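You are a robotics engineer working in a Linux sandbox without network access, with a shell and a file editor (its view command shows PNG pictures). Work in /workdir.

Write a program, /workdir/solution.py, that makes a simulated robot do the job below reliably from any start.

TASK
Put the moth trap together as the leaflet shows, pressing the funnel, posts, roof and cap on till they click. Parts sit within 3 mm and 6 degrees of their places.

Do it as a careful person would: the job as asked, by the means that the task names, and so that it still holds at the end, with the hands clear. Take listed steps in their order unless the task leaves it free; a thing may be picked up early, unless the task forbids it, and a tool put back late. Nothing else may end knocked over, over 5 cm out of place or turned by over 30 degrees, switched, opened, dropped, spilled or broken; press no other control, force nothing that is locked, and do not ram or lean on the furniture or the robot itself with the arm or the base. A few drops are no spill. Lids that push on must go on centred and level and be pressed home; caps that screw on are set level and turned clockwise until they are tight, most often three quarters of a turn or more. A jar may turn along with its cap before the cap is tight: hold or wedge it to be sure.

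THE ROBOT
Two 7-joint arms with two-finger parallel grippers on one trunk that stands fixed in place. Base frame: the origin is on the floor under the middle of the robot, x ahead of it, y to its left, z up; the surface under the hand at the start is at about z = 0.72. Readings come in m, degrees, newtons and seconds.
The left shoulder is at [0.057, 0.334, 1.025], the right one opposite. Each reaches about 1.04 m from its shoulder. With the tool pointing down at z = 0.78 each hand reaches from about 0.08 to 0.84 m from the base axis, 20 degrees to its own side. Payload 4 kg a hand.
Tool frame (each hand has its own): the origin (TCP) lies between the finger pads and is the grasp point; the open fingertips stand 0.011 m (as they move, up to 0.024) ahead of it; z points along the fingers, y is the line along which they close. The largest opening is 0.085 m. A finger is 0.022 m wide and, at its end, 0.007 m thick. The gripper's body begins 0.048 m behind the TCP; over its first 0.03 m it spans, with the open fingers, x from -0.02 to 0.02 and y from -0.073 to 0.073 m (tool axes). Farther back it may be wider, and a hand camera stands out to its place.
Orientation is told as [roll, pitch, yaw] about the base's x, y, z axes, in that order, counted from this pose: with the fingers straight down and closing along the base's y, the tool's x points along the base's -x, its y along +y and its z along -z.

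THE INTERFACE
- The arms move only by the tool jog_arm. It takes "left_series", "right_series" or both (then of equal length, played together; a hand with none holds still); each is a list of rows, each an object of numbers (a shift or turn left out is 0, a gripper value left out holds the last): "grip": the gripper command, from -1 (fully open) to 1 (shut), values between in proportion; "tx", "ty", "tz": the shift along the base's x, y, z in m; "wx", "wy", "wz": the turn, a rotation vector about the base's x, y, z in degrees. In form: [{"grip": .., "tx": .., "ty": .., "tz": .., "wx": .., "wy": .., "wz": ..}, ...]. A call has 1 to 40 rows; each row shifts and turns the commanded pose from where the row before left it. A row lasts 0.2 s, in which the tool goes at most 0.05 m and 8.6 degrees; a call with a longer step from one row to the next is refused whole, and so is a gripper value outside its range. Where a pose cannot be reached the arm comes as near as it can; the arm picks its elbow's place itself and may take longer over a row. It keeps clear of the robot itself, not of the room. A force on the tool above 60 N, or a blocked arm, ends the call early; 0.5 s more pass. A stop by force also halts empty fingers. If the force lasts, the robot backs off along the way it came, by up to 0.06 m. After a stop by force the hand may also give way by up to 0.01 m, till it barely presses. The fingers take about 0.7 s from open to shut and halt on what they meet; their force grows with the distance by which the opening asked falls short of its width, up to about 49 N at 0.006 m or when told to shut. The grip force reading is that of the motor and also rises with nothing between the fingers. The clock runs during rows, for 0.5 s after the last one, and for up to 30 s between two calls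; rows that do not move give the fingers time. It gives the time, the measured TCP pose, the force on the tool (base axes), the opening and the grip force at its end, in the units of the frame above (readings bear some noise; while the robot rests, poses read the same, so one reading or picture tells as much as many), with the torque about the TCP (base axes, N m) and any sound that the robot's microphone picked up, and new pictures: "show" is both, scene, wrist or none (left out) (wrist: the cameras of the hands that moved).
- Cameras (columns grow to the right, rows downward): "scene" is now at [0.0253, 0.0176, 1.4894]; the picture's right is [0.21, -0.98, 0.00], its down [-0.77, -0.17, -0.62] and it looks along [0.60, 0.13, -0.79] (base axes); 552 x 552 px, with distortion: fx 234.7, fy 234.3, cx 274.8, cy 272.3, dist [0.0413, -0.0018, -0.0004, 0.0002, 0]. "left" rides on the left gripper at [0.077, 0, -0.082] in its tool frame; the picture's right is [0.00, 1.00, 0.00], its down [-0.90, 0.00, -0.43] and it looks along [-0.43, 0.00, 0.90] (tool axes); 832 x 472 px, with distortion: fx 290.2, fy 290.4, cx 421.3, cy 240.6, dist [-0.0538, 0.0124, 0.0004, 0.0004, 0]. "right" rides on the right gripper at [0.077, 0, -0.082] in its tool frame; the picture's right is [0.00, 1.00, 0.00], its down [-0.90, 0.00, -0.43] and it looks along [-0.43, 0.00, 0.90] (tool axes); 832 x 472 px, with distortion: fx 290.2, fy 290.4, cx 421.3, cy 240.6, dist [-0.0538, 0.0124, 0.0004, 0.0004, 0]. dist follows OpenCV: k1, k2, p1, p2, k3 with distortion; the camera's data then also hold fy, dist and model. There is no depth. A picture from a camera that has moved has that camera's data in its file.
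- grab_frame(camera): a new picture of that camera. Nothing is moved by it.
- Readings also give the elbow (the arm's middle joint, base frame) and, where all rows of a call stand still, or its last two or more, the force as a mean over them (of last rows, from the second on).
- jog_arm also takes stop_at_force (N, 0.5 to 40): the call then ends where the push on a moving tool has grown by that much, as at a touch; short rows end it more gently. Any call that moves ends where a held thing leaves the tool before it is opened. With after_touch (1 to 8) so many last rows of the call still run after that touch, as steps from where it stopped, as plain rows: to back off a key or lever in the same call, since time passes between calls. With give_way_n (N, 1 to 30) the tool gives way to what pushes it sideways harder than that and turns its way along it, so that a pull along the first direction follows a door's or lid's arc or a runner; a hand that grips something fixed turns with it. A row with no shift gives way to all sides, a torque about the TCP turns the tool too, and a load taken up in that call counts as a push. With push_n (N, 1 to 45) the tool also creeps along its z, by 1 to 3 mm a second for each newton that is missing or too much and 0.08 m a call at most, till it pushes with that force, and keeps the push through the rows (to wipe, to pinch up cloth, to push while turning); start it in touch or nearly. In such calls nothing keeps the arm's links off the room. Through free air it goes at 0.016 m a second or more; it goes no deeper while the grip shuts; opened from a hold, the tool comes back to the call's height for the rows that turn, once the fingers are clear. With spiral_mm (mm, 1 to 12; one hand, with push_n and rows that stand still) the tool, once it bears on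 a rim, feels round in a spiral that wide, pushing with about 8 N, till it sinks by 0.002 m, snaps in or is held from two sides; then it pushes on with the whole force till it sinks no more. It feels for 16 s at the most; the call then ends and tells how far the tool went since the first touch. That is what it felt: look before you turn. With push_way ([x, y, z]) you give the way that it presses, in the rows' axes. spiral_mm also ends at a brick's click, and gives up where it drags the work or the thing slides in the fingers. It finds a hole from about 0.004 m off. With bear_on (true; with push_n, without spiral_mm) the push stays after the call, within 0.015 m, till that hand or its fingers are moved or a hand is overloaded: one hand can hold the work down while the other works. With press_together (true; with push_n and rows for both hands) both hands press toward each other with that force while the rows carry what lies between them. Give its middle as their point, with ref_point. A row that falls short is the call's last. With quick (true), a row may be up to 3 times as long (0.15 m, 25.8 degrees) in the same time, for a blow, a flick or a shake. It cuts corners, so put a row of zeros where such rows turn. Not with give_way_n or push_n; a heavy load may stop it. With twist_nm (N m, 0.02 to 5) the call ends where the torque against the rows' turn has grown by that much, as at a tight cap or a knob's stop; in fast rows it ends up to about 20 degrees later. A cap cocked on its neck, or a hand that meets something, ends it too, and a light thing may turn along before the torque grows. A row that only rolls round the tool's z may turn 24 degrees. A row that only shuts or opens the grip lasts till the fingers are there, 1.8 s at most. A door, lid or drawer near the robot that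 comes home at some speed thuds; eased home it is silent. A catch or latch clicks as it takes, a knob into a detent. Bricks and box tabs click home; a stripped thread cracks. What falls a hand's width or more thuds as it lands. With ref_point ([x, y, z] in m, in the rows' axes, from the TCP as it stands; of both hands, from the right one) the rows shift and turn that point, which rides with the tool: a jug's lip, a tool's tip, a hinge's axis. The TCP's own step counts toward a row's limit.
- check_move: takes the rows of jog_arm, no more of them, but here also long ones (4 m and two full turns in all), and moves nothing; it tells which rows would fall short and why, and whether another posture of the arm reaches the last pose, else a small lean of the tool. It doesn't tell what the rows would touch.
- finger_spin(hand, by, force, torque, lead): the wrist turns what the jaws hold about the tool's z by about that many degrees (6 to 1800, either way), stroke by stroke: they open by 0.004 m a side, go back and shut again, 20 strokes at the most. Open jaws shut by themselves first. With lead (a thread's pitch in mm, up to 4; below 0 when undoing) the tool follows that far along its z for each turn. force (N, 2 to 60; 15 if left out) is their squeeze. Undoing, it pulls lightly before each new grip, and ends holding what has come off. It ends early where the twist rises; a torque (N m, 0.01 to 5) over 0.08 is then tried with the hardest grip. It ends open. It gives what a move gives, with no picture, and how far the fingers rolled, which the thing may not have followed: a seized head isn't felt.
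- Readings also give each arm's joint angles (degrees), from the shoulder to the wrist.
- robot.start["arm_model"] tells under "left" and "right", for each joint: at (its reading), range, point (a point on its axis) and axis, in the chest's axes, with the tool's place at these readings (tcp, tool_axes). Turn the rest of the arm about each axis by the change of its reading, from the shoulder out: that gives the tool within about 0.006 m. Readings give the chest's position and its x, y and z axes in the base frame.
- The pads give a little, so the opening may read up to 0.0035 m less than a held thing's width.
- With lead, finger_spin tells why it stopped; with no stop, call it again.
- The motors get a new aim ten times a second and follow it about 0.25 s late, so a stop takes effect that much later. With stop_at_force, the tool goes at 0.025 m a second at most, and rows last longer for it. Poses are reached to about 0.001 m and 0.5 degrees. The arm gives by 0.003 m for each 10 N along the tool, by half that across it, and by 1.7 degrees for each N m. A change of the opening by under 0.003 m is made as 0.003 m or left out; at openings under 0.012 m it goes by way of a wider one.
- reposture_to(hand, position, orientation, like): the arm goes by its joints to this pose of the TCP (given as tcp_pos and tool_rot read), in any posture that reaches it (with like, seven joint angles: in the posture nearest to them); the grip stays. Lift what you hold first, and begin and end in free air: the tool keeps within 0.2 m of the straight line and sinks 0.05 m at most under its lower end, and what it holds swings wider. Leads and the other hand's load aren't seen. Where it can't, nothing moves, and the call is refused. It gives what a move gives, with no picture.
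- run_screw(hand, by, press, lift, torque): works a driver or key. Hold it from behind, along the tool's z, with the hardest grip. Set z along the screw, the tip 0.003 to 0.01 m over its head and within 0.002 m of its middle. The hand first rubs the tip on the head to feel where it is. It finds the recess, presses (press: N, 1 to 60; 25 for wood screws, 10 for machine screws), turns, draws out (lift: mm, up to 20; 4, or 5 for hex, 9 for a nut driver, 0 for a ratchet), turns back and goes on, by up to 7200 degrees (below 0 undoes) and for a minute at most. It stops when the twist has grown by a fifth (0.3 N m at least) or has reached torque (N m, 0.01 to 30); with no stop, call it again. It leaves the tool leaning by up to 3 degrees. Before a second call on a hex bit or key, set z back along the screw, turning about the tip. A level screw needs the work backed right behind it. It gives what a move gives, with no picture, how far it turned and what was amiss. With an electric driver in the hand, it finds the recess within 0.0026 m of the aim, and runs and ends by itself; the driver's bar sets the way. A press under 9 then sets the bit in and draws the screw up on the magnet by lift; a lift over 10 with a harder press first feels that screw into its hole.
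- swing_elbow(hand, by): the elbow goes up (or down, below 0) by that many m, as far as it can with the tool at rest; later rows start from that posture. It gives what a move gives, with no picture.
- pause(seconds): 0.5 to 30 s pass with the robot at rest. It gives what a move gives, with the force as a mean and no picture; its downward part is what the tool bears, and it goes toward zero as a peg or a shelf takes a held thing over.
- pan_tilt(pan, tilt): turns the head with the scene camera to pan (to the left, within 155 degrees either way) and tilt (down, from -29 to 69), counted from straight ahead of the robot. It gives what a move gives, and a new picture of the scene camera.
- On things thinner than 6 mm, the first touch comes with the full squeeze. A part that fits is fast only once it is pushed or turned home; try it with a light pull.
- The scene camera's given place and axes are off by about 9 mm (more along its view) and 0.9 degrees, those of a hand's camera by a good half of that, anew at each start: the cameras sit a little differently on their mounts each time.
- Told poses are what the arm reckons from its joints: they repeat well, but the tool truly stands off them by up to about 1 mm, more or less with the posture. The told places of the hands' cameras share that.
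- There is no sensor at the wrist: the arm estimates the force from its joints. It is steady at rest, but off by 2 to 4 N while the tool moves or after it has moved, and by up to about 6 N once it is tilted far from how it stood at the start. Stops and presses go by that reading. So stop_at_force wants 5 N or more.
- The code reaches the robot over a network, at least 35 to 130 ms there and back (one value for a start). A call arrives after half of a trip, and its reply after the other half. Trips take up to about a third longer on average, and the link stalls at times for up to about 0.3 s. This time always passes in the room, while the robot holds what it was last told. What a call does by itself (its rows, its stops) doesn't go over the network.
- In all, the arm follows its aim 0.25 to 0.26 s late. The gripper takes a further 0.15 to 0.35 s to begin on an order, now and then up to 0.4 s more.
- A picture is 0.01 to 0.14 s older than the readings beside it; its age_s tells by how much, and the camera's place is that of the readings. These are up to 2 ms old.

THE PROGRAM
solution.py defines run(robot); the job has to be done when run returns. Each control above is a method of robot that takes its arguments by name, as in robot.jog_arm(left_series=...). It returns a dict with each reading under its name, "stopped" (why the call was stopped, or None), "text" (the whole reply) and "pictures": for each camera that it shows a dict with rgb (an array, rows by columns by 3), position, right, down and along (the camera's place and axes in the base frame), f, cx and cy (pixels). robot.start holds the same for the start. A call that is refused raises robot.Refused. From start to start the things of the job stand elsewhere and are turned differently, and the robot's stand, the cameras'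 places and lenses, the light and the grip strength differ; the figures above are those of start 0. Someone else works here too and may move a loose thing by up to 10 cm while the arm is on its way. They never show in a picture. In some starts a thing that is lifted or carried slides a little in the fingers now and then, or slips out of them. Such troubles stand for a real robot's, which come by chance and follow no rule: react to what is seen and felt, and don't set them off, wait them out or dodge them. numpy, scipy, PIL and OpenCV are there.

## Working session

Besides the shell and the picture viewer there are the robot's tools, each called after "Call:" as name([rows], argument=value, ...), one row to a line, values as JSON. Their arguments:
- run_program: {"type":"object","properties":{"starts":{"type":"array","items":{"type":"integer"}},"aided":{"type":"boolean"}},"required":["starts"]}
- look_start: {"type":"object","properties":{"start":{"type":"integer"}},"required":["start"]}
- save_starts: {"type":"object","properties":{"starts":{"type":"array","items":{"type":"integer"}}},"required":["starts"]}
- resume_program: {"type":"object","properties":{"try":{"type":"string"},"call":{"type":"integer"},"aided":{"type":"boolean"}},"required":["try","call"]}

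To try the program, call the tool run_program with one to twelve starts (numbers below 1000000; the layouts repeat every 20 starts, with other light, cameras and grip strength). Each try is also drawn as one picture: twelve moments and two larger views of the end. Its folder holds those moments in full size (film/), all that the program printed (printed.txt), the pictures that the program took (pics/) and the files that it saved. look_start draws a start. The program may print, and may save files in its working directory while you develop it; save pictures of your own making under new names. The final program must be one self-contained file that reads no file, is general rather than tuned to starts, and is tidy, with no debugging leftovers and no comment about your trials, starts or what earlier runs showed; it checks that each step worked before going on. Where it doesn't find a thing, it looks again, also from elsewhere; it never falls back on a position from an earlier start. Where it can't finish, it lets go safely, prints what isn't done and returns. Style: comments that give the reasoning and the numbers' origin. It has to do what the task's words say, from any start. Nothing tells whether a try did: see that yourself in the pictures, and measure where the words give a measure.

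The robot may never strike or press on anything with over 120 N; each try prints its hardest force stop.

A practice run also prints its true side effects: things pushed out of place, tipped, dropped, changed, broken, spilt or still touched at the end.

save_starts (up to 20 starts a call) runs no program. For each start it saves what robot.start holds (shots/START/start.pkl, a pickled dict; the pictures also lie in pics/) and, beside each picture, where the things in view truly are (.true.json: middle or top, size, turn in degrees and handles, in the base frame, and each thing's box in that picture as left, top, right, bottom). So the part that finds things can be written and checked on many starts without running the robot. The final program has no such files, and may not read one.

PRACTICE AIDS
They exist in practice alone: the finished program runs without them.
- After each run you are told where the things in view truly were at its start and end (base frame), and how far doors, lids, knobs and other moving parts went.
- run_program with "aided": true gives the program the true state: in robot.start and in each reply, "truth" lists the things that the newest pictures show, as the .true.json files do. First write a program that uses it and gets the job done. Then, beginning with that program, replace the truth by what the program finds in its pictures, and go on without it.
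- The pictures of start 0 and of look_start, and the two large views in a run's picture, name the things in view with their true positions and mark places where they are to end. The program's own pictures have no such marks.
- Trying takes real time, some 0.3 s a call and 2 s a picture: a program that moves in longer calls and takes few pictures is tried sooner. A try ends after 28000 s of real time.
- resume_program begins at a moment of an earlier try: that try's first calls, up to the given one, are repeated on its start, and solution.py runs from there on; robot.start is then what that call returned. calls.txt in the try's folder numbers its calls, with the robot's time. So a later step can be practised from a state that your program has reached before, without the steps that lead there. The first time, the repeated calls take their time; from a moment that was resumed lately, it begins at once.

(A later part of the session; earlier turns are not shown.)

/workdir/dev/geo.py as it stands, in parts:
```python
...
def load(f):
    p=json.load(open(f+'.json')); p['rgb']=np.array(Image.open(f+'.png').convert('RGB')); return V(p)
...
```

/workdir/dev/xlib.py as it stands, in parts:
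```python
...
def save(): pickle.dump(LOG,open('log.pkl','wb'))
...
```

```bash
cd /workdir && cat dev/e8.py && cat dev/xlib.py && cat dev/geo.py && cat tab.txt | head -80
```

```text
import pickle
def run(robot):
    out=[]; last=robot.start
    print([np.round(last[h+'_joint angles']).tolist() for h in('left','right')])
    def go(h,T,show='wrist'):
        nonlocal last
        A=pose(Rotation.from_euler('xyz',last[h+'_tool_rot'],degrees=True).as_matrix()@DOWNWARD,last[h+'_tcp_pos'])
        d=T[:3,3]-A[:3,3];w=rotation_vector(T[:3,:3]@A[:3,:3].T);n=int(max(1,np.ceil(norm(d)/.04),np.ceil(norm(w)/8)))
        row=dict(zip(['tx','ty','tz','wx','wy','wz'],map(float,np.r_[d,w]/n)),grip=1)
        last=robot.jog_arm(**{h+'_series':[row]*n+[{}]},show=show)
        if 'short' in last['text']: print('SHORT',h,T[:3,3])
        if show!='none': out.append((h,{k:v for k,v in last.items()}))
    for h,s in(('left',1),('right',-1)):
        try: last=robot.reposture_to(hand=h,position=[0.36,s*0.42,1.05],orientation=[0,0,s*25],like=[-55,15,-60,115,20,65,150])
        except robot.Refused as e: print(e)
        print(np.round(last[h+'_joint angles']).tolist(),last[h+'_elbow'],last['clock'])
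    for h,s in(('left',1),('right',-1)):
        for p,y in(((.36,.22,1.08),10),((.57,.12,1.04),5),((.58,.36,1.04),25)):
            go(h,tool_pose((p[0],s*p[1],p[2]),s*y))
        go(h,tool_pose((.36,s*.42,1.05),s*25),'none')
    pickle.dump(out,open('log.pkl','wb'))
import numpy as np, pickle
from scipy.spatial.transform import Rotation as Rot
R0=np.diag([-1.,1.,-1.])
def rot(rpy): return Rot.from_euler('xyz',rpy,degrees=True).as_matrix()
def ori(yaw=0,tilt=0): return Rot.from_euler('z',yaw,degrees=True).as_matrix()@Rot.from_euler('y',-tilt,degrees=True).as_matrix()
LOG=[]
KNOWN=('clock','chest','head','left_tcp','left_tool','left_wrist','left_mom','left_fing','left_grasp','left_joint','left_elbow','right_tcp','right_tool','right_wrist','right_mom','right_fing','right_grasp','right_joint','right_elbow','left_mean','right_mean','left joints allow','right joints allow')
def extra(r): return ' | '.join(l for l in r['text'].split('\n') if not l.startswith(KNOWN))
class Arm:
    def __init__(s,robot,side):
        s.r=robot; s.side=side; s.last=robot.start
    @property
    def p(s): return np.array(s.last[s.side+'_tcp_pos'])
    @property
    def R(s): return rot(s.last[s.side+'_tool_rot'])
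    def say(s,tag=''):
        r=s.last;h=s.side
        print(tag,h[0],r['clock'],r[h+'_tcp_pos'],r[h+'_tool_rot'],'F',r.get(h+'_mean force',r[h+'_wrist_force']),'M',r[h+'_moment'],'gap',r[h+'_finger_gap'],r[h+'_grasp_force'],extra(r).replace('; the commanded pose now lies on the row\'s line, as far along as the tool got','').replace('the force on the tool changed by as much as was asked','force'))
        if r.get('pictures'): LOG.append((tag,h,{k:v for k,v in r.items()}))
    def rows(s,rows,tag='',**kw):
        s.last=s.r.jog_arm(**{s.side+'_series':rows},**kw); s.say(tag); return s.last
    def go(s,p,R=None,show='none',grip=None,step=0.04,tag='',rest=2,**kw):
        if R is None: R=s.R
        d=np.array(p)-s.p
        w=Rot.from_matrix(R@s.R.T).as_rotvec(degrees=True)
        n=int(max(1,np.ceil(np.linalg.norm(d)/step),np.ceil(np.linalg.norm(w)/8)))
        row=dict(zip(['tx','ty','tz','wx','wy','wz'],map(float,np.r_[d,w]/n)))
        if grip is not None: row['grip']=grip
        return s.rows([row]*n+[{}]*rest,tag,show=show,**kw)
    def by(s,d,**kw): return s.go(s.p+np.array(d),**kw)
    def grip(s,gap,**kw): return s.rows([{'grip':float(np.clip(1-2*gap/0.085,-1,1))}],'grip',**kw)
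    def cam(s,pos,R,**kw):
        return s.go(np.array(pos)-R@R0@np.array([0.077,0,-0.082]),R,show='wrist',**kw)
def save(): pickle.dump(LOG,open('log.pkl','wb'))
def thing(r,name): return [t for t in r['truth'] if t['name']==name]
def truth(robot,name,arm=None):
    r=robot.grab_frame(camera=arm.side if arm else 'scene'); t=thing(r,name)
    print('   TRUTH',name,[(x['centre'],x['yaw'],x['tilt'],x['foot_top_z']) for x in t]); return t
import json,pickle,sys,numpy as np,cv2
from scipy.spatial.transform import Rotation as Rot
from scipy.optimize import least_squares
from scipy.ndimage import map_coordinates,gaussian_filter1d
from PIL import Image
np.set_printoptions(precision=4,suppress=True,linewidth=200)
class V:
    def __init__(s,p):
        s.rgb=p['rgb'].astype(np.float32); s.p=p; s.R=np.c_[p['right'],p['down'],p['along']]; s.t=np.array(p['position'])
        u,_,v=np.linalg.svd(s.R); s.R=u@v
        s.K=np.array([p['f'],p['fy'],p['cx'],p['cy']]); s.d=p['dist']
    def pose(s,m): return s.R@Rot.from_rotvec(m[3:]).as_matrix(), s.t+s.R@m[:3]
    def proj(s,X,m):
        R,t=s.pose(m); c=(X-t)@R; x=c[:,0]/c[:,2]; y=c[:,1]/c[:,2]; r=x*x+y*y; k=s.d
        g=1+k[0]*r+k[1]*r*r
        return np.c_[(x*g+2*k[2]*x*y+k[3]*(r+2*x*x))*s.K[0]+s.K[2],(y*g+k[2]*(r+2*y*y)+2*k[3]*x*y)*s.K[1]+s.K[3]]
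def load(f):
    p=json.load(open(f+'.json')); p['rgb']=np.array(Image.open(f+'.png').convert('RGB')); return V(p)
def circ(c,r,n=60):
    a=np.arange(n)*2*np.pi/n; return np.array(c)+r*np.c_[np.cos(a),np.sin(a),0*a]
def match(v,P,ch,sign,w,thr=3):
    T=np.roll(P,-1,0)-np.roll(P,1,0); N=np.c_[T[:,1],-T[:,0]]; N/=np.linalg.norm(N,axis=1)[:,None]
    N*=np.sign(np.sum(N*(P-P.mean(0))))
    s=np.arange(-w-1,w+1.01,0.25); Q=P[:,None]+N[:,None]*s[None,:,None]
    img=v.rgb@np.array(ch,np.float32)
    pr=map_coordinates(img,[Q[...,1],Q[...,0]],order=1,cval=np.nan)
    g=gaussian_filter1d(pr,3,axis=1,order=1,mode='nearest')*4
    g=np.abs(g) if sign==0 else g*sign
    g=np.nan_to_num(g)
    i=np.argmax(g[:,4:-4],1)+4; k=np.arange(len(P)); a,b,c=g[k,i-1],g[k,i],g[k,i+1]
    ok=(b>thr)&(b>=a)&(b>=c)&np.isfinite(pr).all(1)
    dark=map_coordinates(v.rgb.max(2),[Q[...,1],Q[...,0]],order=1).min(1)<12
    o=s[i]+0.25*np.clip(0.5*(a-c)/(a-2*b+c-1e-9),-1,1)
    return P+N*o[:,None],N,ok
def fit(views,model,x0,free,ws=(14,8,4,2.5,2.5),prior=None):
    x=dict(x0)
    for w in ws:
        obs=[]
        for v in views:
            m=np.array([x['m%d'%i] for i in range(6)])
            for j,(X,ch,sg,vis) in enumerate(model(x,v)):
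                P=v.proj(X,m); rr=np.linalg.norm(P-P.mean(0),axis=1).mean()
                Q,N,ok=match(v,P,ch,sg,min(w,max(2.5,rr*.7))); obs.append((Q,N,ok&vis))
        def res(z,flat=True):
            y=dict(x); y.update(zip(free,z)); m=np.array([y['m%d'%i] for i in range(6)]); out=[]; k=0
            for v in views:
                for X,_,_,_ in model(y,v):
                    Q,N,ok=obs[k];k+=1; out.append(np.sum((v.proj(X,m)-Q)*N,1)[ok])
            return np.concatenate(out+[m[:3]/0.01,m[3:]/0.02]) if flat else out
        r=least_squares(res,[x[k] for k in free],loss='soft_l1' if w>5 else 'cauchy',f_scale=0.4,x_scale=0.001); x.update(zip(free,r.x))
    o=res(r.x,False); n=len(o)//len(views)
    for i in range(len(views)): print(' '.join('%d:%+.2f/%.2f'%(len(e),np.median(e),np.median(abs(e))) if len(e) else '-' for e in o[i*n:i*n+n]))
    print({k:round(float(x[k]),5) for k in free},'cost',r.cost)
    return x
def draw(v,curves,m,box=None,sc=4):
    P=[v.proj(X,m) for X in curves]
    if box is None:
        A=np.concatenate(P); box=np.r_[A.min(0)-10,A.max(0)+10].astype(int)
    im=np.array(Image.fromarray((255*(v.rgb/255)**.75).astype(np.uint8)).crop(tuple(box)).resize(((box[2]-box[0])*sc,(box[3]-box[1])*sc),Image.BICUBIC))
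    for p in P:
        for q in (p-box[:2]+.5)*sc-.5: cv2.circle(im,tuple((q*16).astype(int)),16,(255,0,0),-1,cv2.LINE_AA,4)
    return Image.fromarray(im)
M0={'m%d'%i:0. for i in range(6)}
MM=list(M0)
YEL=(.5,.5,-1);LUM=(.33,.34,.33);GRN=(-1,1,0)
== 0 [0.4664, 0.2796, 1.0319] [0.4375, -0.1418, 1.0926] [12.2, 51.9] [0.0253 0.0176 1.4894] [0.0, 0.0001, 1.0247] 290.2 (472, 832, 3)
    cage cap [0.59, 0.568, 0.728] [0.037, 0.037, 0.016] 16.0 0 [0.72, 0.736]
    cage stand [0.59, 0.48, 0.733] [0.052, 0.052, 0.026] -90.0 0 [0.72, 0.746]
    lure cage [0.678, 0.452, 0.756] [0.035, 0.035, 0.072] -112.0 0 [0.72, 0.792]
    post rack [0.536, -0.159, 0.73] [0.15, 0.044, 0.02] -73.0 0 [0.72, 0.74]
    trap bucket [0.66, 0.1, 0.77] [0.144, 0.144, 0.1] -90.0 0 [0.72, 0.82]
    trap funnel [0.523, 0.3, 0.754] [0.152, 0.152, 0.068] -62.0 0 [0.72, 0.788]
    trap post [0.522, -0.111, 0.758] [0.013, 0.013, 0.061] -73.0 0 [0.727, 0.788]
    trap post [0.536, -0.159, 0.758] [0.013, 0.013, 0.061] -73.0 0 [0.727, 0.788]
    trap post [0.55, -0.207, 0.758] [0.013, 0.013, 0.061] -73.0 0 [0.727, 0.788]
    trap roof [0.742, -0.116, 0.733] [0.163, 0.163, 0.025] 173.0 0 [0.72, 0.745]
== 1 [0.5343, 0.0986, 1.0053] [0.5029, -0.3748, 0.9945] [-9.8, 49.0] [ 0.0291 -0.0147  1.4936] [-0.0, -0.0, 1.0248] 290.2 (472, 832, 3)
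    cage cap [0.78, 0.053, 0.728] [0.037, 0.037, 0.016] -66.0 0 [0.72, 0.736]
    cage stand [0.59, 0.33, 0.733] [0.052, 0.052, 0.026] -90.0 0 [0.72, 0.746]
    lure cage [0.792, 0.211, 0.756] [0.035, 0.035, 0.072] 122.0 0 [0.72, 0.792]
    post rack [0.456, -0.218, 0.73] [0.15, 0.044, 0.02] -76.0 0 [0.72, 0.74]
    trap bucket [0.73, -0.154, 0.77] [0.144, 0.144, 0.1] -113.0 0 [0.72, 0.82]
    trap funnel [0.61, 0.067, 0.754] [0.152, 0.152, 0.068] -64.0 0 [0.72, 0.788]
    trap post [0.444, -0.169, 0.758] [0.013, 0.013, 0.061] -76.0 0 [0.727, 0.788]
    trap post [0.456, -0.218, 0.758] [0.013, 0.013, 0.061] -76.0 0 [0.727, 0.788]
    trap post [0.468, -0.266, 0.758] [0.013, 0.013, 0.061] -76.0 0 [0.727, 0.788]
    trap roof [0.649, -0.396, 0.733] [0.163, 0.163, 0.025] -155.0 0 [0.72, 0.745]
== 2 [0.5184, 0.1627, 1.0029] [0.4721, -0.2703, 1.0233] [4.4, 56.2] [0.0217 0.006  1.4833] [-0.0, -0.0, 1.0248] 290.2 (472, 832, 3)
    cage cap [0.635, 0.479, 0.728] [0.037, 0.037, 0.016] -21.0 0 [0.72, 0.736]
    cage stand [0.54, 0.43, 0.733] [0.052, 0.052, 0.026] -90.0 0 [0.72, 0.746]
    leaflet [0.867, 0.137, 0.853] [0.42, 0.193, 0.265] -86.0 0 [0.72, 0.985]
    lure cage [0.785, 0.421, 0.756] [0.035, 0.035, 0.072] 72.0 0 [0.72, 0.792]
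    post rack [0.524, -0.21, 0.73] [0.15, 0.044, 0.02] -71.0 0 [0.72, 0.74]
    trap bucket [0.456, 0.029, 0.77] [0.144, 0.144, 0.1] 160.0 0 [0.72, 0.82]
    trap funnel [0.492, 0.249, 0.754] [0.152, 0.152, 0.068] -8.0 0 [0.72, 0.788]
    trap post [0.508, -0.163, 0.758] [0.013, 0.013, 0.061] -71.0 0 [0.727, 0.788]
    trap post [0.524, -0.21, 0.758] [0.013, 0.013, 0.061] -71.0 0 [0.727, 0.788]
    trap post [0.54, -0.258, 0.758] [0.013, 0.013, 0.061] -71.0 0 [0.727, 0.788]
    trap roof [0.725, -0.233, 0.733] [0.163, 0.163, 0.025] 71.0 0 [0.72, 0.745]
== 3 [0.4539, 0.0731, 1.064] [0.4254, -0.3379, 1.0917] [-3.3, 59.6] [ 0.0175 -0.0043  1.4789] [-0.0, -0.0001, 1.0248] 290.2 (472, 832, 3)
    cage cap [0.425, 0.016, 0.728] [0.037, 0.037, 0.016] -180.0 0 [0.72, 0.736]
    cage stand [0.54, 0.28, 0.733] [0.052, 0.052, 0.026] -90.0 0 [0.72, 0.746]
    lure cage [0.664, -0.001, 0.756] [0.035, 0.035, 0.072] 171.0 0 [0.72, 0.792]
    post rack [0.444, -0.347, 0.73] [0.15, 0.044, 0.02] -74.0 0 [0.72, 0.74]
    trap bucket [0.428, -0.123, 0.77] [0.144, 0.144, 0.1] 108.0 0 [0.72, 0.82]
    trap funnel [0.567, 0.153, 0.754] [0.152, 0.152, 0.068] 93.0 0 [0.72, 0.788]
    trap post [0.43, -0.298, 0.758] [0.013, 0.013, 0.061] -74.0 0 [0.727, 0.788]
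    trap post [0.444, -0.347, 0.758] [0.013, 0.013, 0.061] -74.0 0 [0.727, 0.788]
    trap post [0.457, -0.395, 0.758] [0.013, 0.013, 0.061] -74.0 0 [0.727, 0.788]
    trap roof [0.676, -0.326, 0.733] [0.163, 0.163, 0.025] -90.0 0 [0.72, 0.745]
== 4 [0.5104, 0.1855, 1.0489] [0.5028, -0.2071, 1.0441] [10.4, 51.7] [0.026  0.0151 1.4897] [0.0, -0.0, 1.0249] 290.2 (472, 832, 3)
    cage cap [0.585, 0.451, 0.728] [0.037, 0.037, 0.016] -155.0 0 [0.72, 0.736]
    lure cage [0.772, 0.485, 0.756] [0.035, 0.035, 0.072] -168.0 0 [0.72, 0.792]
    post rack [0.634, -0.133, 0.73] [0.15, 0.044, 0.02] -106.0 0 [0.72, 0.74]
    trap bucket [0.693, 0.06, 0.77] [0.144, 0.144, 0.1] -173.0 0 [0.72, 0.82]
    trap funnel [0.688, 0.257, 0.754] [0.152, 0.152, 0.068] 3.0 0 [0.72, 0.788]
    trap post [0.621, -0.181, 0.758] [0.013, 0.013, 0.061] -106.0 0 [0.727, 0.788]
    trap post [0.634, -0.133, 0.758] [0.013, 0.013, 0.061] -106.0 0 [0.727, 0.788]
    trap post [0.647, -0.085, 0.758] [0.013, 0.013, 0.061] -106.0 0 [0.727, 0.788]
    trap roof [0.879, -0.245, 0.733] [0.163, 0.163, 0.025] 6.0 0 [0.72, 0.745]
== 5 [0.4552, 0.067, 1.0899] [0.4174, -0.3484, 1.0699] [-10.3, 56.1] [ 0.0207 -0.014   1.4834] [0.0001, -0.0002, 1.0248] 290.2 (472, 832, 3)
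    cage cap [0.368, -0.013, 0.728] [0.037, 0.037, 0.016] -2.0 0 [0.72, 0.736]
    cage stand [0.54, 0.28, 0.733] [0.052, 0.052, 0.026] -90.0 0 [0.72, 0.746]
    lure cage [0.734, 0.29, 0.756] [0.035, 0.035, 0.072] -145.0 0 [0.72, 0.792]
    post rack [0.397, -0.218, 0.73] [0.15, 0.044, 0.02] -112.0 0 [0.72, 0.74]
    trap bucket [0.586, -0.123, 0.77] [0.144, 0.144, 0.1] 94.0 0 [0.72, 0.82]
    trap funnel [0.586, 0.128, 0.754] [0.152, 0.152, 0.068] -88.0 0 [0.72, 0.788]
    trap post [0.379, -0.265, 0.758] [0.013, 0.013, 0.061] -112.0 0 [0.727, 0.788]
    trap post [0.397, -0.218, 0.758] [0.013, 0.013, 0.061] -112.0 0 [0.727, 0.788]
    trap post [0.416, -0.172, 0.758] [0.013, 0.013, 0.061] -112.0 0 [0.727, 0.788]
    trap roof [0.643, -0.424, 0.733] [0.163, 0.163, 0.025] -172.0 0 [0.72, 0.745]
== 6 [0.5039, 0.2026, 1.003] [0.4941, -0.2274, 1.009] [12.4, 53.0] [0.024  0.0176 1.4877] [0.0001, 0.0, 1.0248] 290.2 (472, 832, 3)
    cage cap [0.721, 0.388, 0.728] [0.037, 0.037, 0.016] -26.0 0 [0.72, 0.736]
    cage stand [0.54, 0.48, 0.733] [0.052, 0.052, 0.026] -90.0 0 [0.72, 0.746]
    lure cage [0.647, 0.3, 0.756] [0.035, 0.035, 0.072] -156.0 0 [0.72, 0.792]
    post rack [0.584, -0.136, 0.73] [0.15, 0.044, 0.02] -85.0 0 [0.72, 0.74]
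    trap bucket [0.499, 0.044, 0.77] [0.144, 0.144, 0.1] 96.0 0 [0.72, 0.82]
    trap funnel [0.424, 0.302, 0.754] [0.152, 0.152, 0.068] 163.0 0 [0.72, 0.788]
    trap post [0.58, -0.086, 0.758] [0.013, 0.013, 0.061] -85.0 0 [0.727, 0.788]
    trap post [0.584, -0.136, 0.758] [0.013, 0.013, 0.061] -85.0 0 [0.727, 0.788]
    trap post [0.589, -0.186, 0.758] [0.013, 0.013, 0.061] -85.0 0 [0.727, 0.788]
    trap roof [0.842, -0.191, 0.733] [0.163, 0.163, 0.025] 177.0 0 [0.72, 0.745]
== 7 [0.4423, 0.1263, 1.0695] [0.4859, -0.2441, 1.0541] [-0.4, 49.6] [ 2.9600e-02 -6.0000e-04  1.4927e+00] [0.0, -0.0, 1.0247] 290.2 (472, 832, 3)
    cage cap [0.538, 0.317, 0.728] [0.037, 0.037, 0.016] -130.0 0 [0.72, 0.736]
    cage stand [0.64, 0.33, 0.733] [0.052, 0.052, 0.026] -90.0 0 [0.72, 0.746]
```

View /workdir/start0/pics/000_left.png

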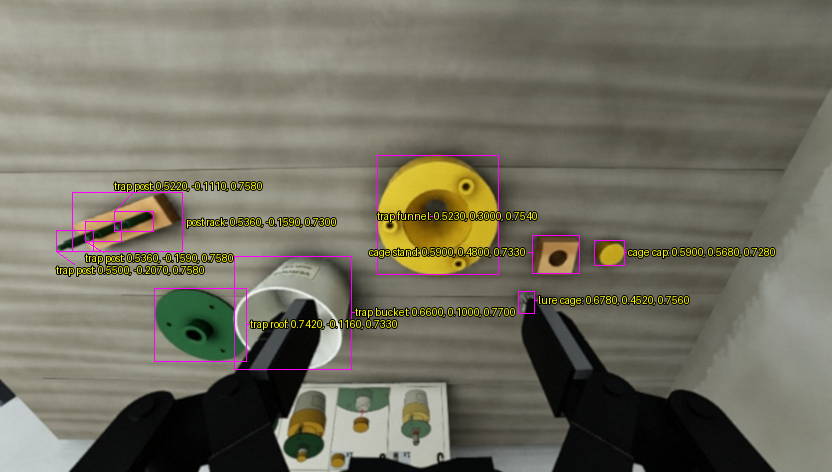

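```bash
cd /workdir && ls runs runs/011_start1 runs/011_start1/pics && cat runs/011_start1/printed.txt && cat dev/mont.py && python dev/mont.py runs/011_start1/pics/00[1-9]*.png -c 2 -s 1
```

```text
runs:
002_start1
003_start0
004_start0
005_start3
006_start3
007_start3
008_start3
009_start3
010_start3
011_start1
011_start15

runs/011_start1:
calls.txt
film
film.png
log.pkl
pics
printed.txt
solution.py

runs/011_start1/pics:
000_left.json
000_left.png
000_right.json
000_right.png
000_scene.json
000_scene.png
004_left.json
004_left.png
005_left.json
005_left.png
006_left.json
006_left.png
009_right.json
009_right.png
010_right.json
010_right.png
012_right.json
012_right.png
[[9.0, 35.0, -32.0, 70.0, 18.0, 80.0, 141.0], [28.0, 26.0, 51.0, 91.0, -21.0, 72.0, -154.0]]
[-68.0, 5.0, -55.0, 103.0, 4.0, 74.0, 168.0] [0.0639, 0.362, 1.4439] 4.3
[-71.0, 5.0, -57.0, 103.0, 4.0, 74.0, 168.0] [0.0621, -0.362, 1.444] 21.2
import sys,glob
from PIL import Image,ImageDraw
def mont(files,out,cols=2,scale=1.0,crop=None):
    ims=[Image.open(f).convert('RGB') for f in files]
    if crop: ims=[im.crop(crop) for im in ims]
    w=int(max(i.width for i in ims)*scale);h=int(max(i.height for i in ims)*scale)
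    W=Image.new('RGB',(w*cols,h*((len(ims)+cols-1)//cols)))
    for i,(im,f) in enumerate(zip(ims,files)):
        im=im.resize((int(im.width*scale),int(im.height*scale)),Image.LANCZOS)
        ImageDraw.Draw(im).text((3,3),'/'.join(f.split('/')[-3::2]),fill=(255,0,255))
        W.paste(im,(i%cols*w,i//cols*h))
    W.save(out)
if __name__=='__main__':
    import argparse
    a=argparse.ArgumentParser();a.add_argument('f',nargs='+');a.add_argument('-c',type=int,default=2);a.add_argument('-s',type=float,default=1);a.add_argument('-x',default=None);a.add_argument('-o',default='/workdir/pics/m.png')
    a=a.parse_args();mont(a.f,a.o,a.c,a.s,tuple(map(int,a.x.split(','))) if a.x else None)
```

View /workdir/pics/m.png

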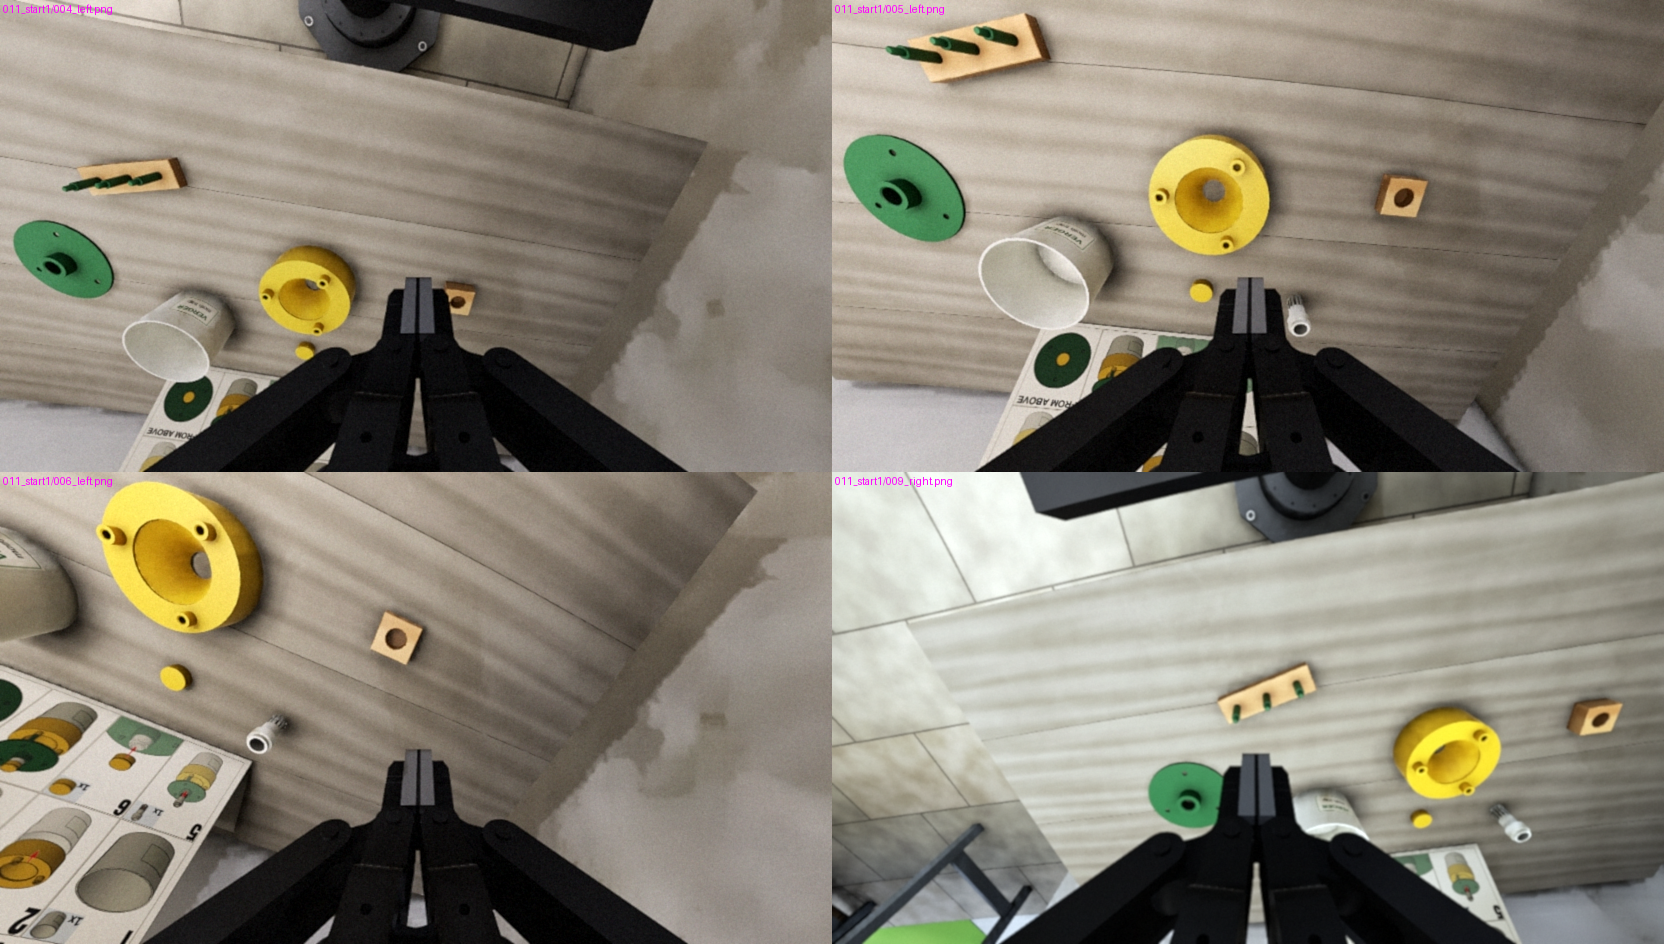

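```bash
cd /workdir && cat > dev/ls.py <<'E'
import pickle,sys,glob,numpy as np
for f in sys.argv[1:]:
    L=pickle.load(open(f,'rb'))
    print(f,len(L))
    for i,e in enumerate(L):
        r=e[-1];h=e[-2]
        print(' ',i,e[0],h[0],list(r['pictures']),r[h+'_tcp_pos'],r[h+'_tool_rot'],r[h+'_finger_gap'])
E
ls runs/*/log.pkl; python dev/ls.py runs/004_start0/log.pkl runs/007_start3/log.pkl runs/008_start3/log.pkl runs/009_start3/log.pkl 2>&1 | cut -c1-130
```

```text
runs/004_start0/log.pkl
runs/005_start3/log.pkl
runs/007_start3/log.pkl
runs/008_start3/log.pkl
runs/009_start3/log.pkl
runs/011_start1/log.pkl
runs/011_start15/log.pkl
runs/004_start0/log.pkl 20
  0 post r ['right'] [0.5309, -0.1598, 0.8055] [0.4, -55.1, -0.3] 0.0853
  1 post r ['right'] [0.5516, -0.1591, 0.7955] [-1.6, -20.4, 0.4] 0.0857
  2 post r ['right'] [0.5343, -0.1586, 0.8537] [1.1, 0.5, -0.3] 0.0853
  3 post r ['right'] [0.5363, -0.1598, 0.8595] [0.0, -0.2, 59.9] 0.0853
  4 post r ['right'] [0.5357, -0.1588, 0.8601] [0.1, -0.2, 71.3] 0.0853
  5 roof r ['right'] [0.731, -0.1366, 0.8016] [-0.3, -55.0, 35.1] 0.0853
  6 roof r ['right'] [0.7003, -0.1157, 0.8801] [-0.1, -20.0, 29.9] 0.0853
  7 roof r ['right'] [0.7199, -0.1163, 0.7997] [-0.1, 0.0, 0.2] 0.0853
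  8 roof r ['right'] [0.7184, -0.1174, 0.7992] [0.1, 0.0, 35.1] 0.0853
  9 roof r ['right'] [0.7186, -0.1177, 0.7993] [0.0, 0.0, 35.0] 0.0853
  10 funnel l ['left'] [0.4132, 0.296, 0.9643] [0.1, -40.3, 0.1] 0.0853
  11 funnel l ['left'] [0.5235, 0.3003, 0.8998] [-0.2, -0.1, -0.2] 0.0853
  12 funnel l ['left'] [0.5226, 0.2999, 0.8399] [0.2, 0.2, 60.3] 0.0853
  13 funnel l ['left'] [0.5226, 0.3004, 0.8398] [0.0, 0.1, 119.7] 0.0853
  14 cage l ['left'] [0.6855, 0.4517, 0.8158] [0.4, -55.0, -0.3] 0.0853
  15 cap l ['left'] [0.6121, 0.5681, 0.7859] [0.2, -50.0, -0.1] 0.0853
  16 bucket l ['left'] [0.66, 0.1701, 0.8597] [-0.3, 0.2, 0.1] 0.0425
  17  l ['scene', 'left'] [0.6606, 0.1692, 0.8205] [-0.2, 0.3, -0.3] 0.005
  18  l ['scene', 'left'] [0.5601, 0.0692, 0.8204] [-0.3, 0.2, -0.2] 0.005
  19  l ['scene', 'left'] [0.5603, 0.0686, 0.9682] [-0.1, -0.2, -0.3] 0.0299
runs/007_start3/log.pkl 6
  0 lifted l ['left'] [0.5996, 0.1036, 0.9018] [0.0, 0.3, 33.0] 0.0171
  1 over l ['scene', 'left'] [0.4596, -0.1732, 0.9098] [-0.2, -0.2, 33.0] 0.0171
  2 down l ['scene', 'left'] [0.4613, -0.1717, 0.8939] [-0.2, -0.2, 33.1] 0.0171
  3 ctr l ['left'] [0.4281, -0.1233, 0.9202] [0.3, 0.0, 62.9] 0.0851
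  4 touch l ['left'] [0.4287, -0.1238, 0.8768] [0.2, 0.0, 62.9] 0.0851
  5 after l ['scene', 'left'] [0.4281, -0.1232, 0.9241] [0.2, -0.1, 62.8] 0.0851
runs/008_start3/log.pkl 21
  0 pre r ['right'] [0.4293, -0.2985, 0.8499] [0.1, 0.1, -73.9] 0.0339
  1 at r ['right'] [0.4293, -0.2979, 0.7795] [0.0, 0.0, -73.9] 0.0339
  2 grip r ['right'] [0.4294, -0.298, 0.7796] [0.1, 0.0, -73.9] 0.0129
  3 lifted r ['right'] [0.4295, -0.2977, 0.9694] [0.1, 0.0, -73.9] 0.0129
  4 over r ['right'] [0.3699, -0.1267, 0.9358] [0.2, 0.0, -74.1] 0.0129
  5 down r ['right'] [0.3699, -0.1267, 0.9198] [0.2, 0.0, -74.1] 0.0129
  6  r ['right'] [0.3701, -0.1263, 0.9686] [0.2, -0.2, -74.0] 0.0304
  7 pre r ['right'] [0.4447, -0.3469, 0.8493] [0.1, 0.1, -74.0] 0.0343
  8 at r ['right'] [0.4434, -0.3463, 0.7796] [-0.1, -0.4, -74.0] 0.0343
  9 grip r ['right'] [0.4435, -0.3464, 0.7797] [-0.1, -0.4, -74.0] 0.0129
  10 lifted r ['right'] [0.4437, -0.3466, 0.9693] [-0.1, -0.4, -74.0] 0.0129
  11 over r ['right'] [0.462, -0.172, 0.936] [0.4, 0.3, -74.1] 0.0129
  12 down r ['right'] [0.4616, -0.1723, 0.9198] [0.3, 0.2, -74.1] 0.0129
  13  r ['right'] [0.4599, -0.1724, 0.9757] [0.3, 0.2, -73.8] 0.0301
  14 pre r ['right'] [0.4571, -0.3948, 0.8494] [-0.1, -0.1, -74.2] 0.0339
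  15 at r ['right'] [0.4574, -0.395, 0.7791] [-0.2, -0.1, -73.8] 0.0339
  16 grip r ['right'] [0.4574, -0.395, 0.7792] [-0.2, -0.1, -73.8] 0.0129
  17 lifted r ['right'] [0.4575, -0.3949, 0.9697] [0.1, -0.1, -73.8] 0.0129
  18 over r ['right'] [0.4546, -0.0704, 0.9362] [-0.2, -0.1, -73.8] 0.0129
  19 down r ['right'] [0.4551, -0.0702, 0.9163] [-0.2, -0.1, -73.8] 0.0129
  20  r ['right'] [0.4592, -0.0661, 0.9715] [-1.4, -0.7, -73.7] 0.0301
runs/009_start3/log.pkl 22
  0 posts r ['right'] [0.4342, -0.1205, 0.9999] [0.1, -0.1, -0.1] 0.0304
  1 posts r ['right'] [0.4341, -0.121, 0.9713] [-0.2, 0.0, -59.8] 0.0304
  2  r ['right'] [0.676, -0.3258, 0.7702] [-0.2, 0.2, -0.1] 0.0683
  3 at r ['right'] [0.6763, -0.326, 0.7503] [0.1, -0.2, 0.0] 0.0683
  4 grip r ['right'] [0.6765, -0.3259, 0.7507] [0.1, -0.2, 0.0] 0.0441
  5 lifted r ['right'] [0.6758, -0.3258, 0.8364] [0.1, -0.3, 0.0] 0.0315
  6 over r ['scene', 'right'] [0.434, -0.1213, 0.9653] [-0.2, -0.2, -55.6] 0.0
  7 down r ['right'] [0.4339, -0.1214, 0.9352] [-0.2, -0.1, -55.6] 0.0
  8 roof on r ['right'] [0.4342, -0.1213, 0.8693] [-0.1, -0.2, -55.5] 0.0136
  9 at l ['left'] [0.6644, -0.0006, 0.7928] [-0.2, 0.1, 0.1] 0.0592
  10 grip l ['left'] [0.6646, -0.0008, 0.7931] [-0.2, 0.1, 0.1] 0.0343
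  11 lifted l ['left'] [0.663, -0.0004, 0.9797] [-0.4, -0.2, 0.1] 0.0343
  12 over l ['left'] [0.6615, -0.0118, 0.9753] [-0.5, -0.8, 0.1] 0.0343
  13 down l ['left'] [0.6616, -0.0117, 0.9058] [-0.5, -0.8, 0.1] 0.0343
  14 cage in l ['left'] [0.6613, -0.0113, 0.9762] [-0.5, -0.8, 0.1] 0.0598
  15  l ['left'] [0.4249, 0.0164, 0.8004] [0.1, -0.1, 89.8] 0.0598
  16 at l ['left'] [0.4253, 0.0162, 0.7455] [0.1, 0.2, 90.1] 0.0598
  17 grip l ['left'] [0.4252, 0.0161, 0.7459] [0.1, 0.2, 90.1] 0.0367
  18 lifted l ['left'] [0.4251, 0.0957, 0.8461] [0.1, 0.2, 90.1] 0.0367
  19 over l ['left'] [0.6767, 0.0174, 0.7897] [0.0, 0.0, 0.1] 0.0364
  20 down l ['left'] [0.6777, 0.0169, 0.7789] [-0.1, -0.3, 0.1] 0.0364
  21 cap on l ['scene', 'left'] [0.6771, 0.0168, 0.8082] [0.0, -0.1, 0.0] 0.0605
```

```bash
cd /workdir && cat > dev/show.py <<'E'
"""show.py log:index[,index] ... -> montage of wrist pictures"""
import pickle,sys,numpy as np
from PIL import Image,ImageDraw
def pics(specs):
    for s in specs:
        f,idx=s.split(':'); L=pickle.load(open('runs/%s/log.pkl'%f,'rb'))
        for i in idx.split(','):
            e=L[int(i)]; yield f+':'+i,e[-2],e[-1]
def sheet(ims,cols=2,out='pics/m.png'):
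    w=max(i.shape[1] for i in ims);h=max(i.shape[0] for i in ims)
    W=np.zeros((h*((len(ims)+cols-1)//cols),w*cols,3),np.uint8)
    for k,i in enumerate(ims): W[k//cols*h:k//cols*h+i.shape[0],k%cols*w:k%cols*w+i.shape[1]]=i
    Image.fromarray(W).save(out)
if __name__=='__main__':
    sheet([(255*(r['pictures'][h]['rgb']/255.)**.6).astype(np.uint8) for n,h,r in pics(sys.argv[1:])])
E
python dev/show.py 007_start3:1,3 008_start3:0,4 009_start3:4,11
```

```text
(no output)
```

View /workdir/pics/m.png

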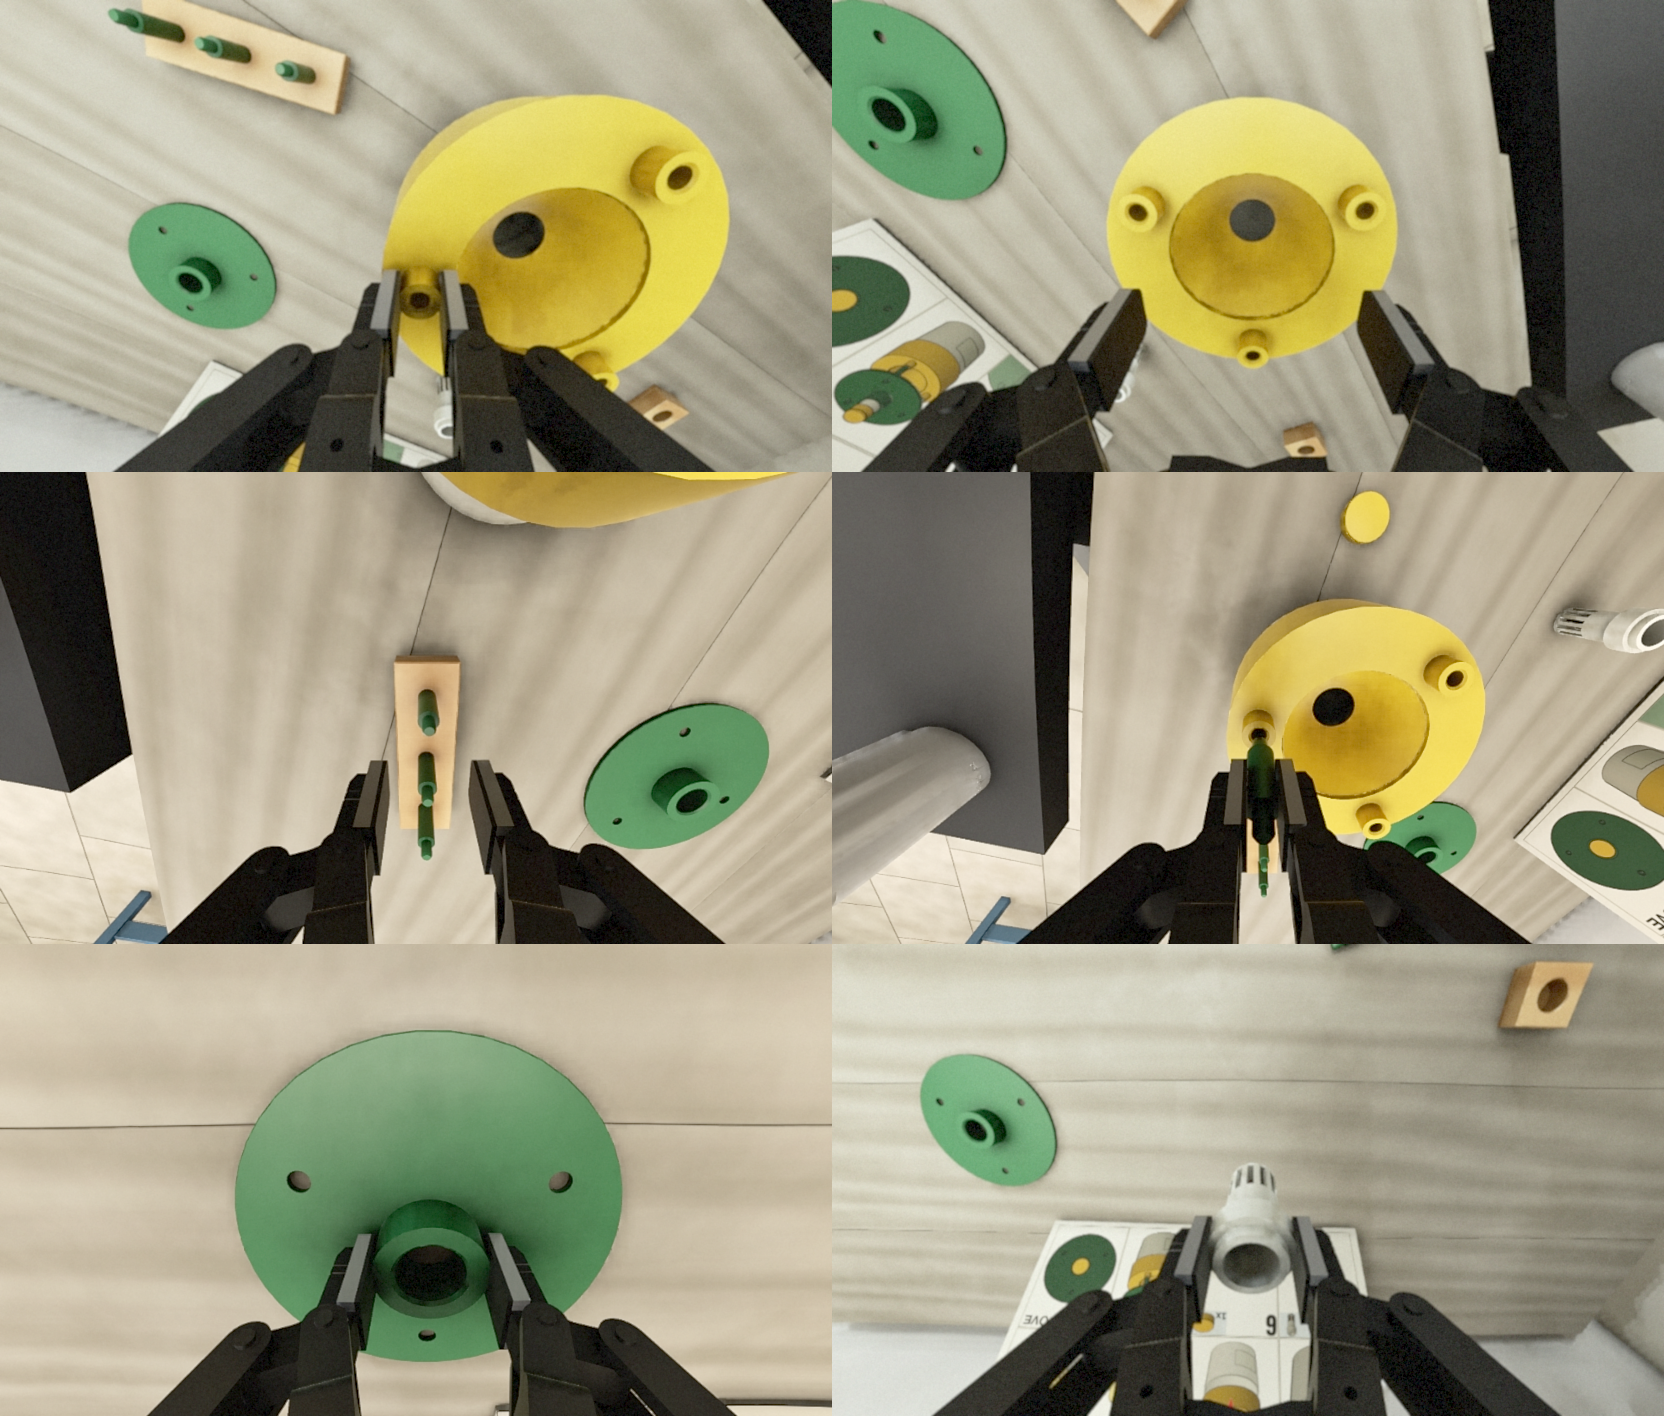

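```bash
cd /workdir && df -h . | tail -1 && ls shots/0 shots/0/pics && python - <<'E'
import pickle,json,numpy as np,cv2,glob
from PIL import Image
s=pickle.load(open('shots/0/start.pkl','rb'))
print([k for k in s]); p=s['pictures']['left']; print({k:v for k,v in p.items() if k!='rgb'})
print(json.load(open(glob.glob('shots/0/pics/*left*true.json')[0]))[0] if isinstance(json.load(open(glob.glob('shots/0/pics/*left*true.json')[0])),list) else str(json.load(open(glob.glob('shots/0/pics/*left*true.json')[0])))[:600])
for j in s['arm_model']['left']['joints'] if 'joints' in s['arm_model']['left'] else []: print(j)
print({k:v for k,v in s['arm_model']['left'].items() if k!='joints'})
E
python dev/mont.py $(for i in $(seq 0 19); do ls shots/$i/pics/*scene.png; done) -c 5 -s 0.62
```

```text
/dev/vda        252G  1.7G   80G   3% /
shots/0:
pics
start.pkl

shots/0/pics:
000_left.json
000_left.png
000_left.true.json
000_right.json
000_right.png
000_right.true.json
000_scene.json
000_scene.png
000_scene.true.json
['stopped', 'text', 'clock', 'left_tcp_pos', 'left_tool_rot', 'left_wrist_force', 'left_moment', 'left_finger_gap', 'left_grasp_force', 'left_joint angles', 'left_elbow', 'right_tcp_pos', 'right_tool_rot', 'right_wrist_force', 'right_moment', 'right_finger_gap', 'right_grasp_force', 'right_joint angles', 'right_elbow', 'chest position', 'chest axes', 'head pan, tilt', 'pictures', 'arm_model']
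{'position': array([0.3908, 0.2796, 1.1136]), 'right': array([-1.8e-03,  1.0e+00, -3.0e-04]), 'down': array([0.9031, 0.0017, 0.4296]), 'along': array([ 4.296e-01,  5.000e-04, -9.031e-01]), 'f': 290.2, 'cx': 421.3, 'cy': 240.6, 'fy': 290.4, 'dist': array([-0.0538,  0.0124,  0.0004,  0.0004,  0.    ]), 'model': 'radial', 'age_s': 0.047}
{'time_s': 0.0, 'things': [{'name': 'trap bucket', 'centre': [0.66, 0.1, 0.77], 'size': [0.144, 0.144, 0.1], 'yaw': -90.0, 'tilt': 0, 'foot_top_z': [0.72, 0.82], 'box': [234, 256, 351, 369]}, {'name': 'lure cage', 'centre': [0.678, 0.452, 0.756], 'size': [0.035, 0.035, 0.072], 'yaw': -112.0, 'tilt': 0, 'foot_top_z': [0.72, 0.792], 'box': [518, 291, 534, 313]}, {'name': 'trap funnel', 'centre': [0.523, 0.3, 0.754], 'size': [0.152, 0.152, 0.068], 'yaw': -62.0, 'tilt': 0, 'foot_top_z': [0.72, 0.788], 'box': [377, 155, 498, 274]}, {'name': 'trap post', 'centre': [0.522, -0.111, 0.758], 'size': [0.
{'at': [-36.87, 28.61, -67.66, 90.27, 26.77, 79.28, 146.54], 'range': [[-175.0, 175.0], [-126.0, 126.0], [-175.0, 175.0], [2.0, 145.0], [-175.0, 175.0], [-117.0, 117.0], [-175.0, 175.0]], 'point': [[0.06, 0.33, -0.1284], [0.0568, 0.3343, 0.0], [0.1335, 0.3998, 0.1847], [0.2114, 0.4552, 0.3722], [0.3797, 0.3374, 0.3362], [0.4665, 0.28, 0.3165], [0.4663, 0.2798, 0.1491]], 'axis': [[0.0, 0.0, -1.0], [-0.6001, 0.8, 0.0], [0.383, 0.2873, 0.8779], [0.4215, 0.7913, -0.4429], [0.8201, -0.5411, -0.1862], [0.5506, 0.8347, -0.0004], [-0.0004, -0.0003, -1.0]], 'slides': [False, False, False, False, False, False, False], 'tcp': [0.4662, 0.2797, 0.007], 'tool_axes': [[-1.0, -0.0008, 0.0004], [-0.0008, 1.0, -0.0003], [-0.0004, -0.0003, -1.0]]}
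```

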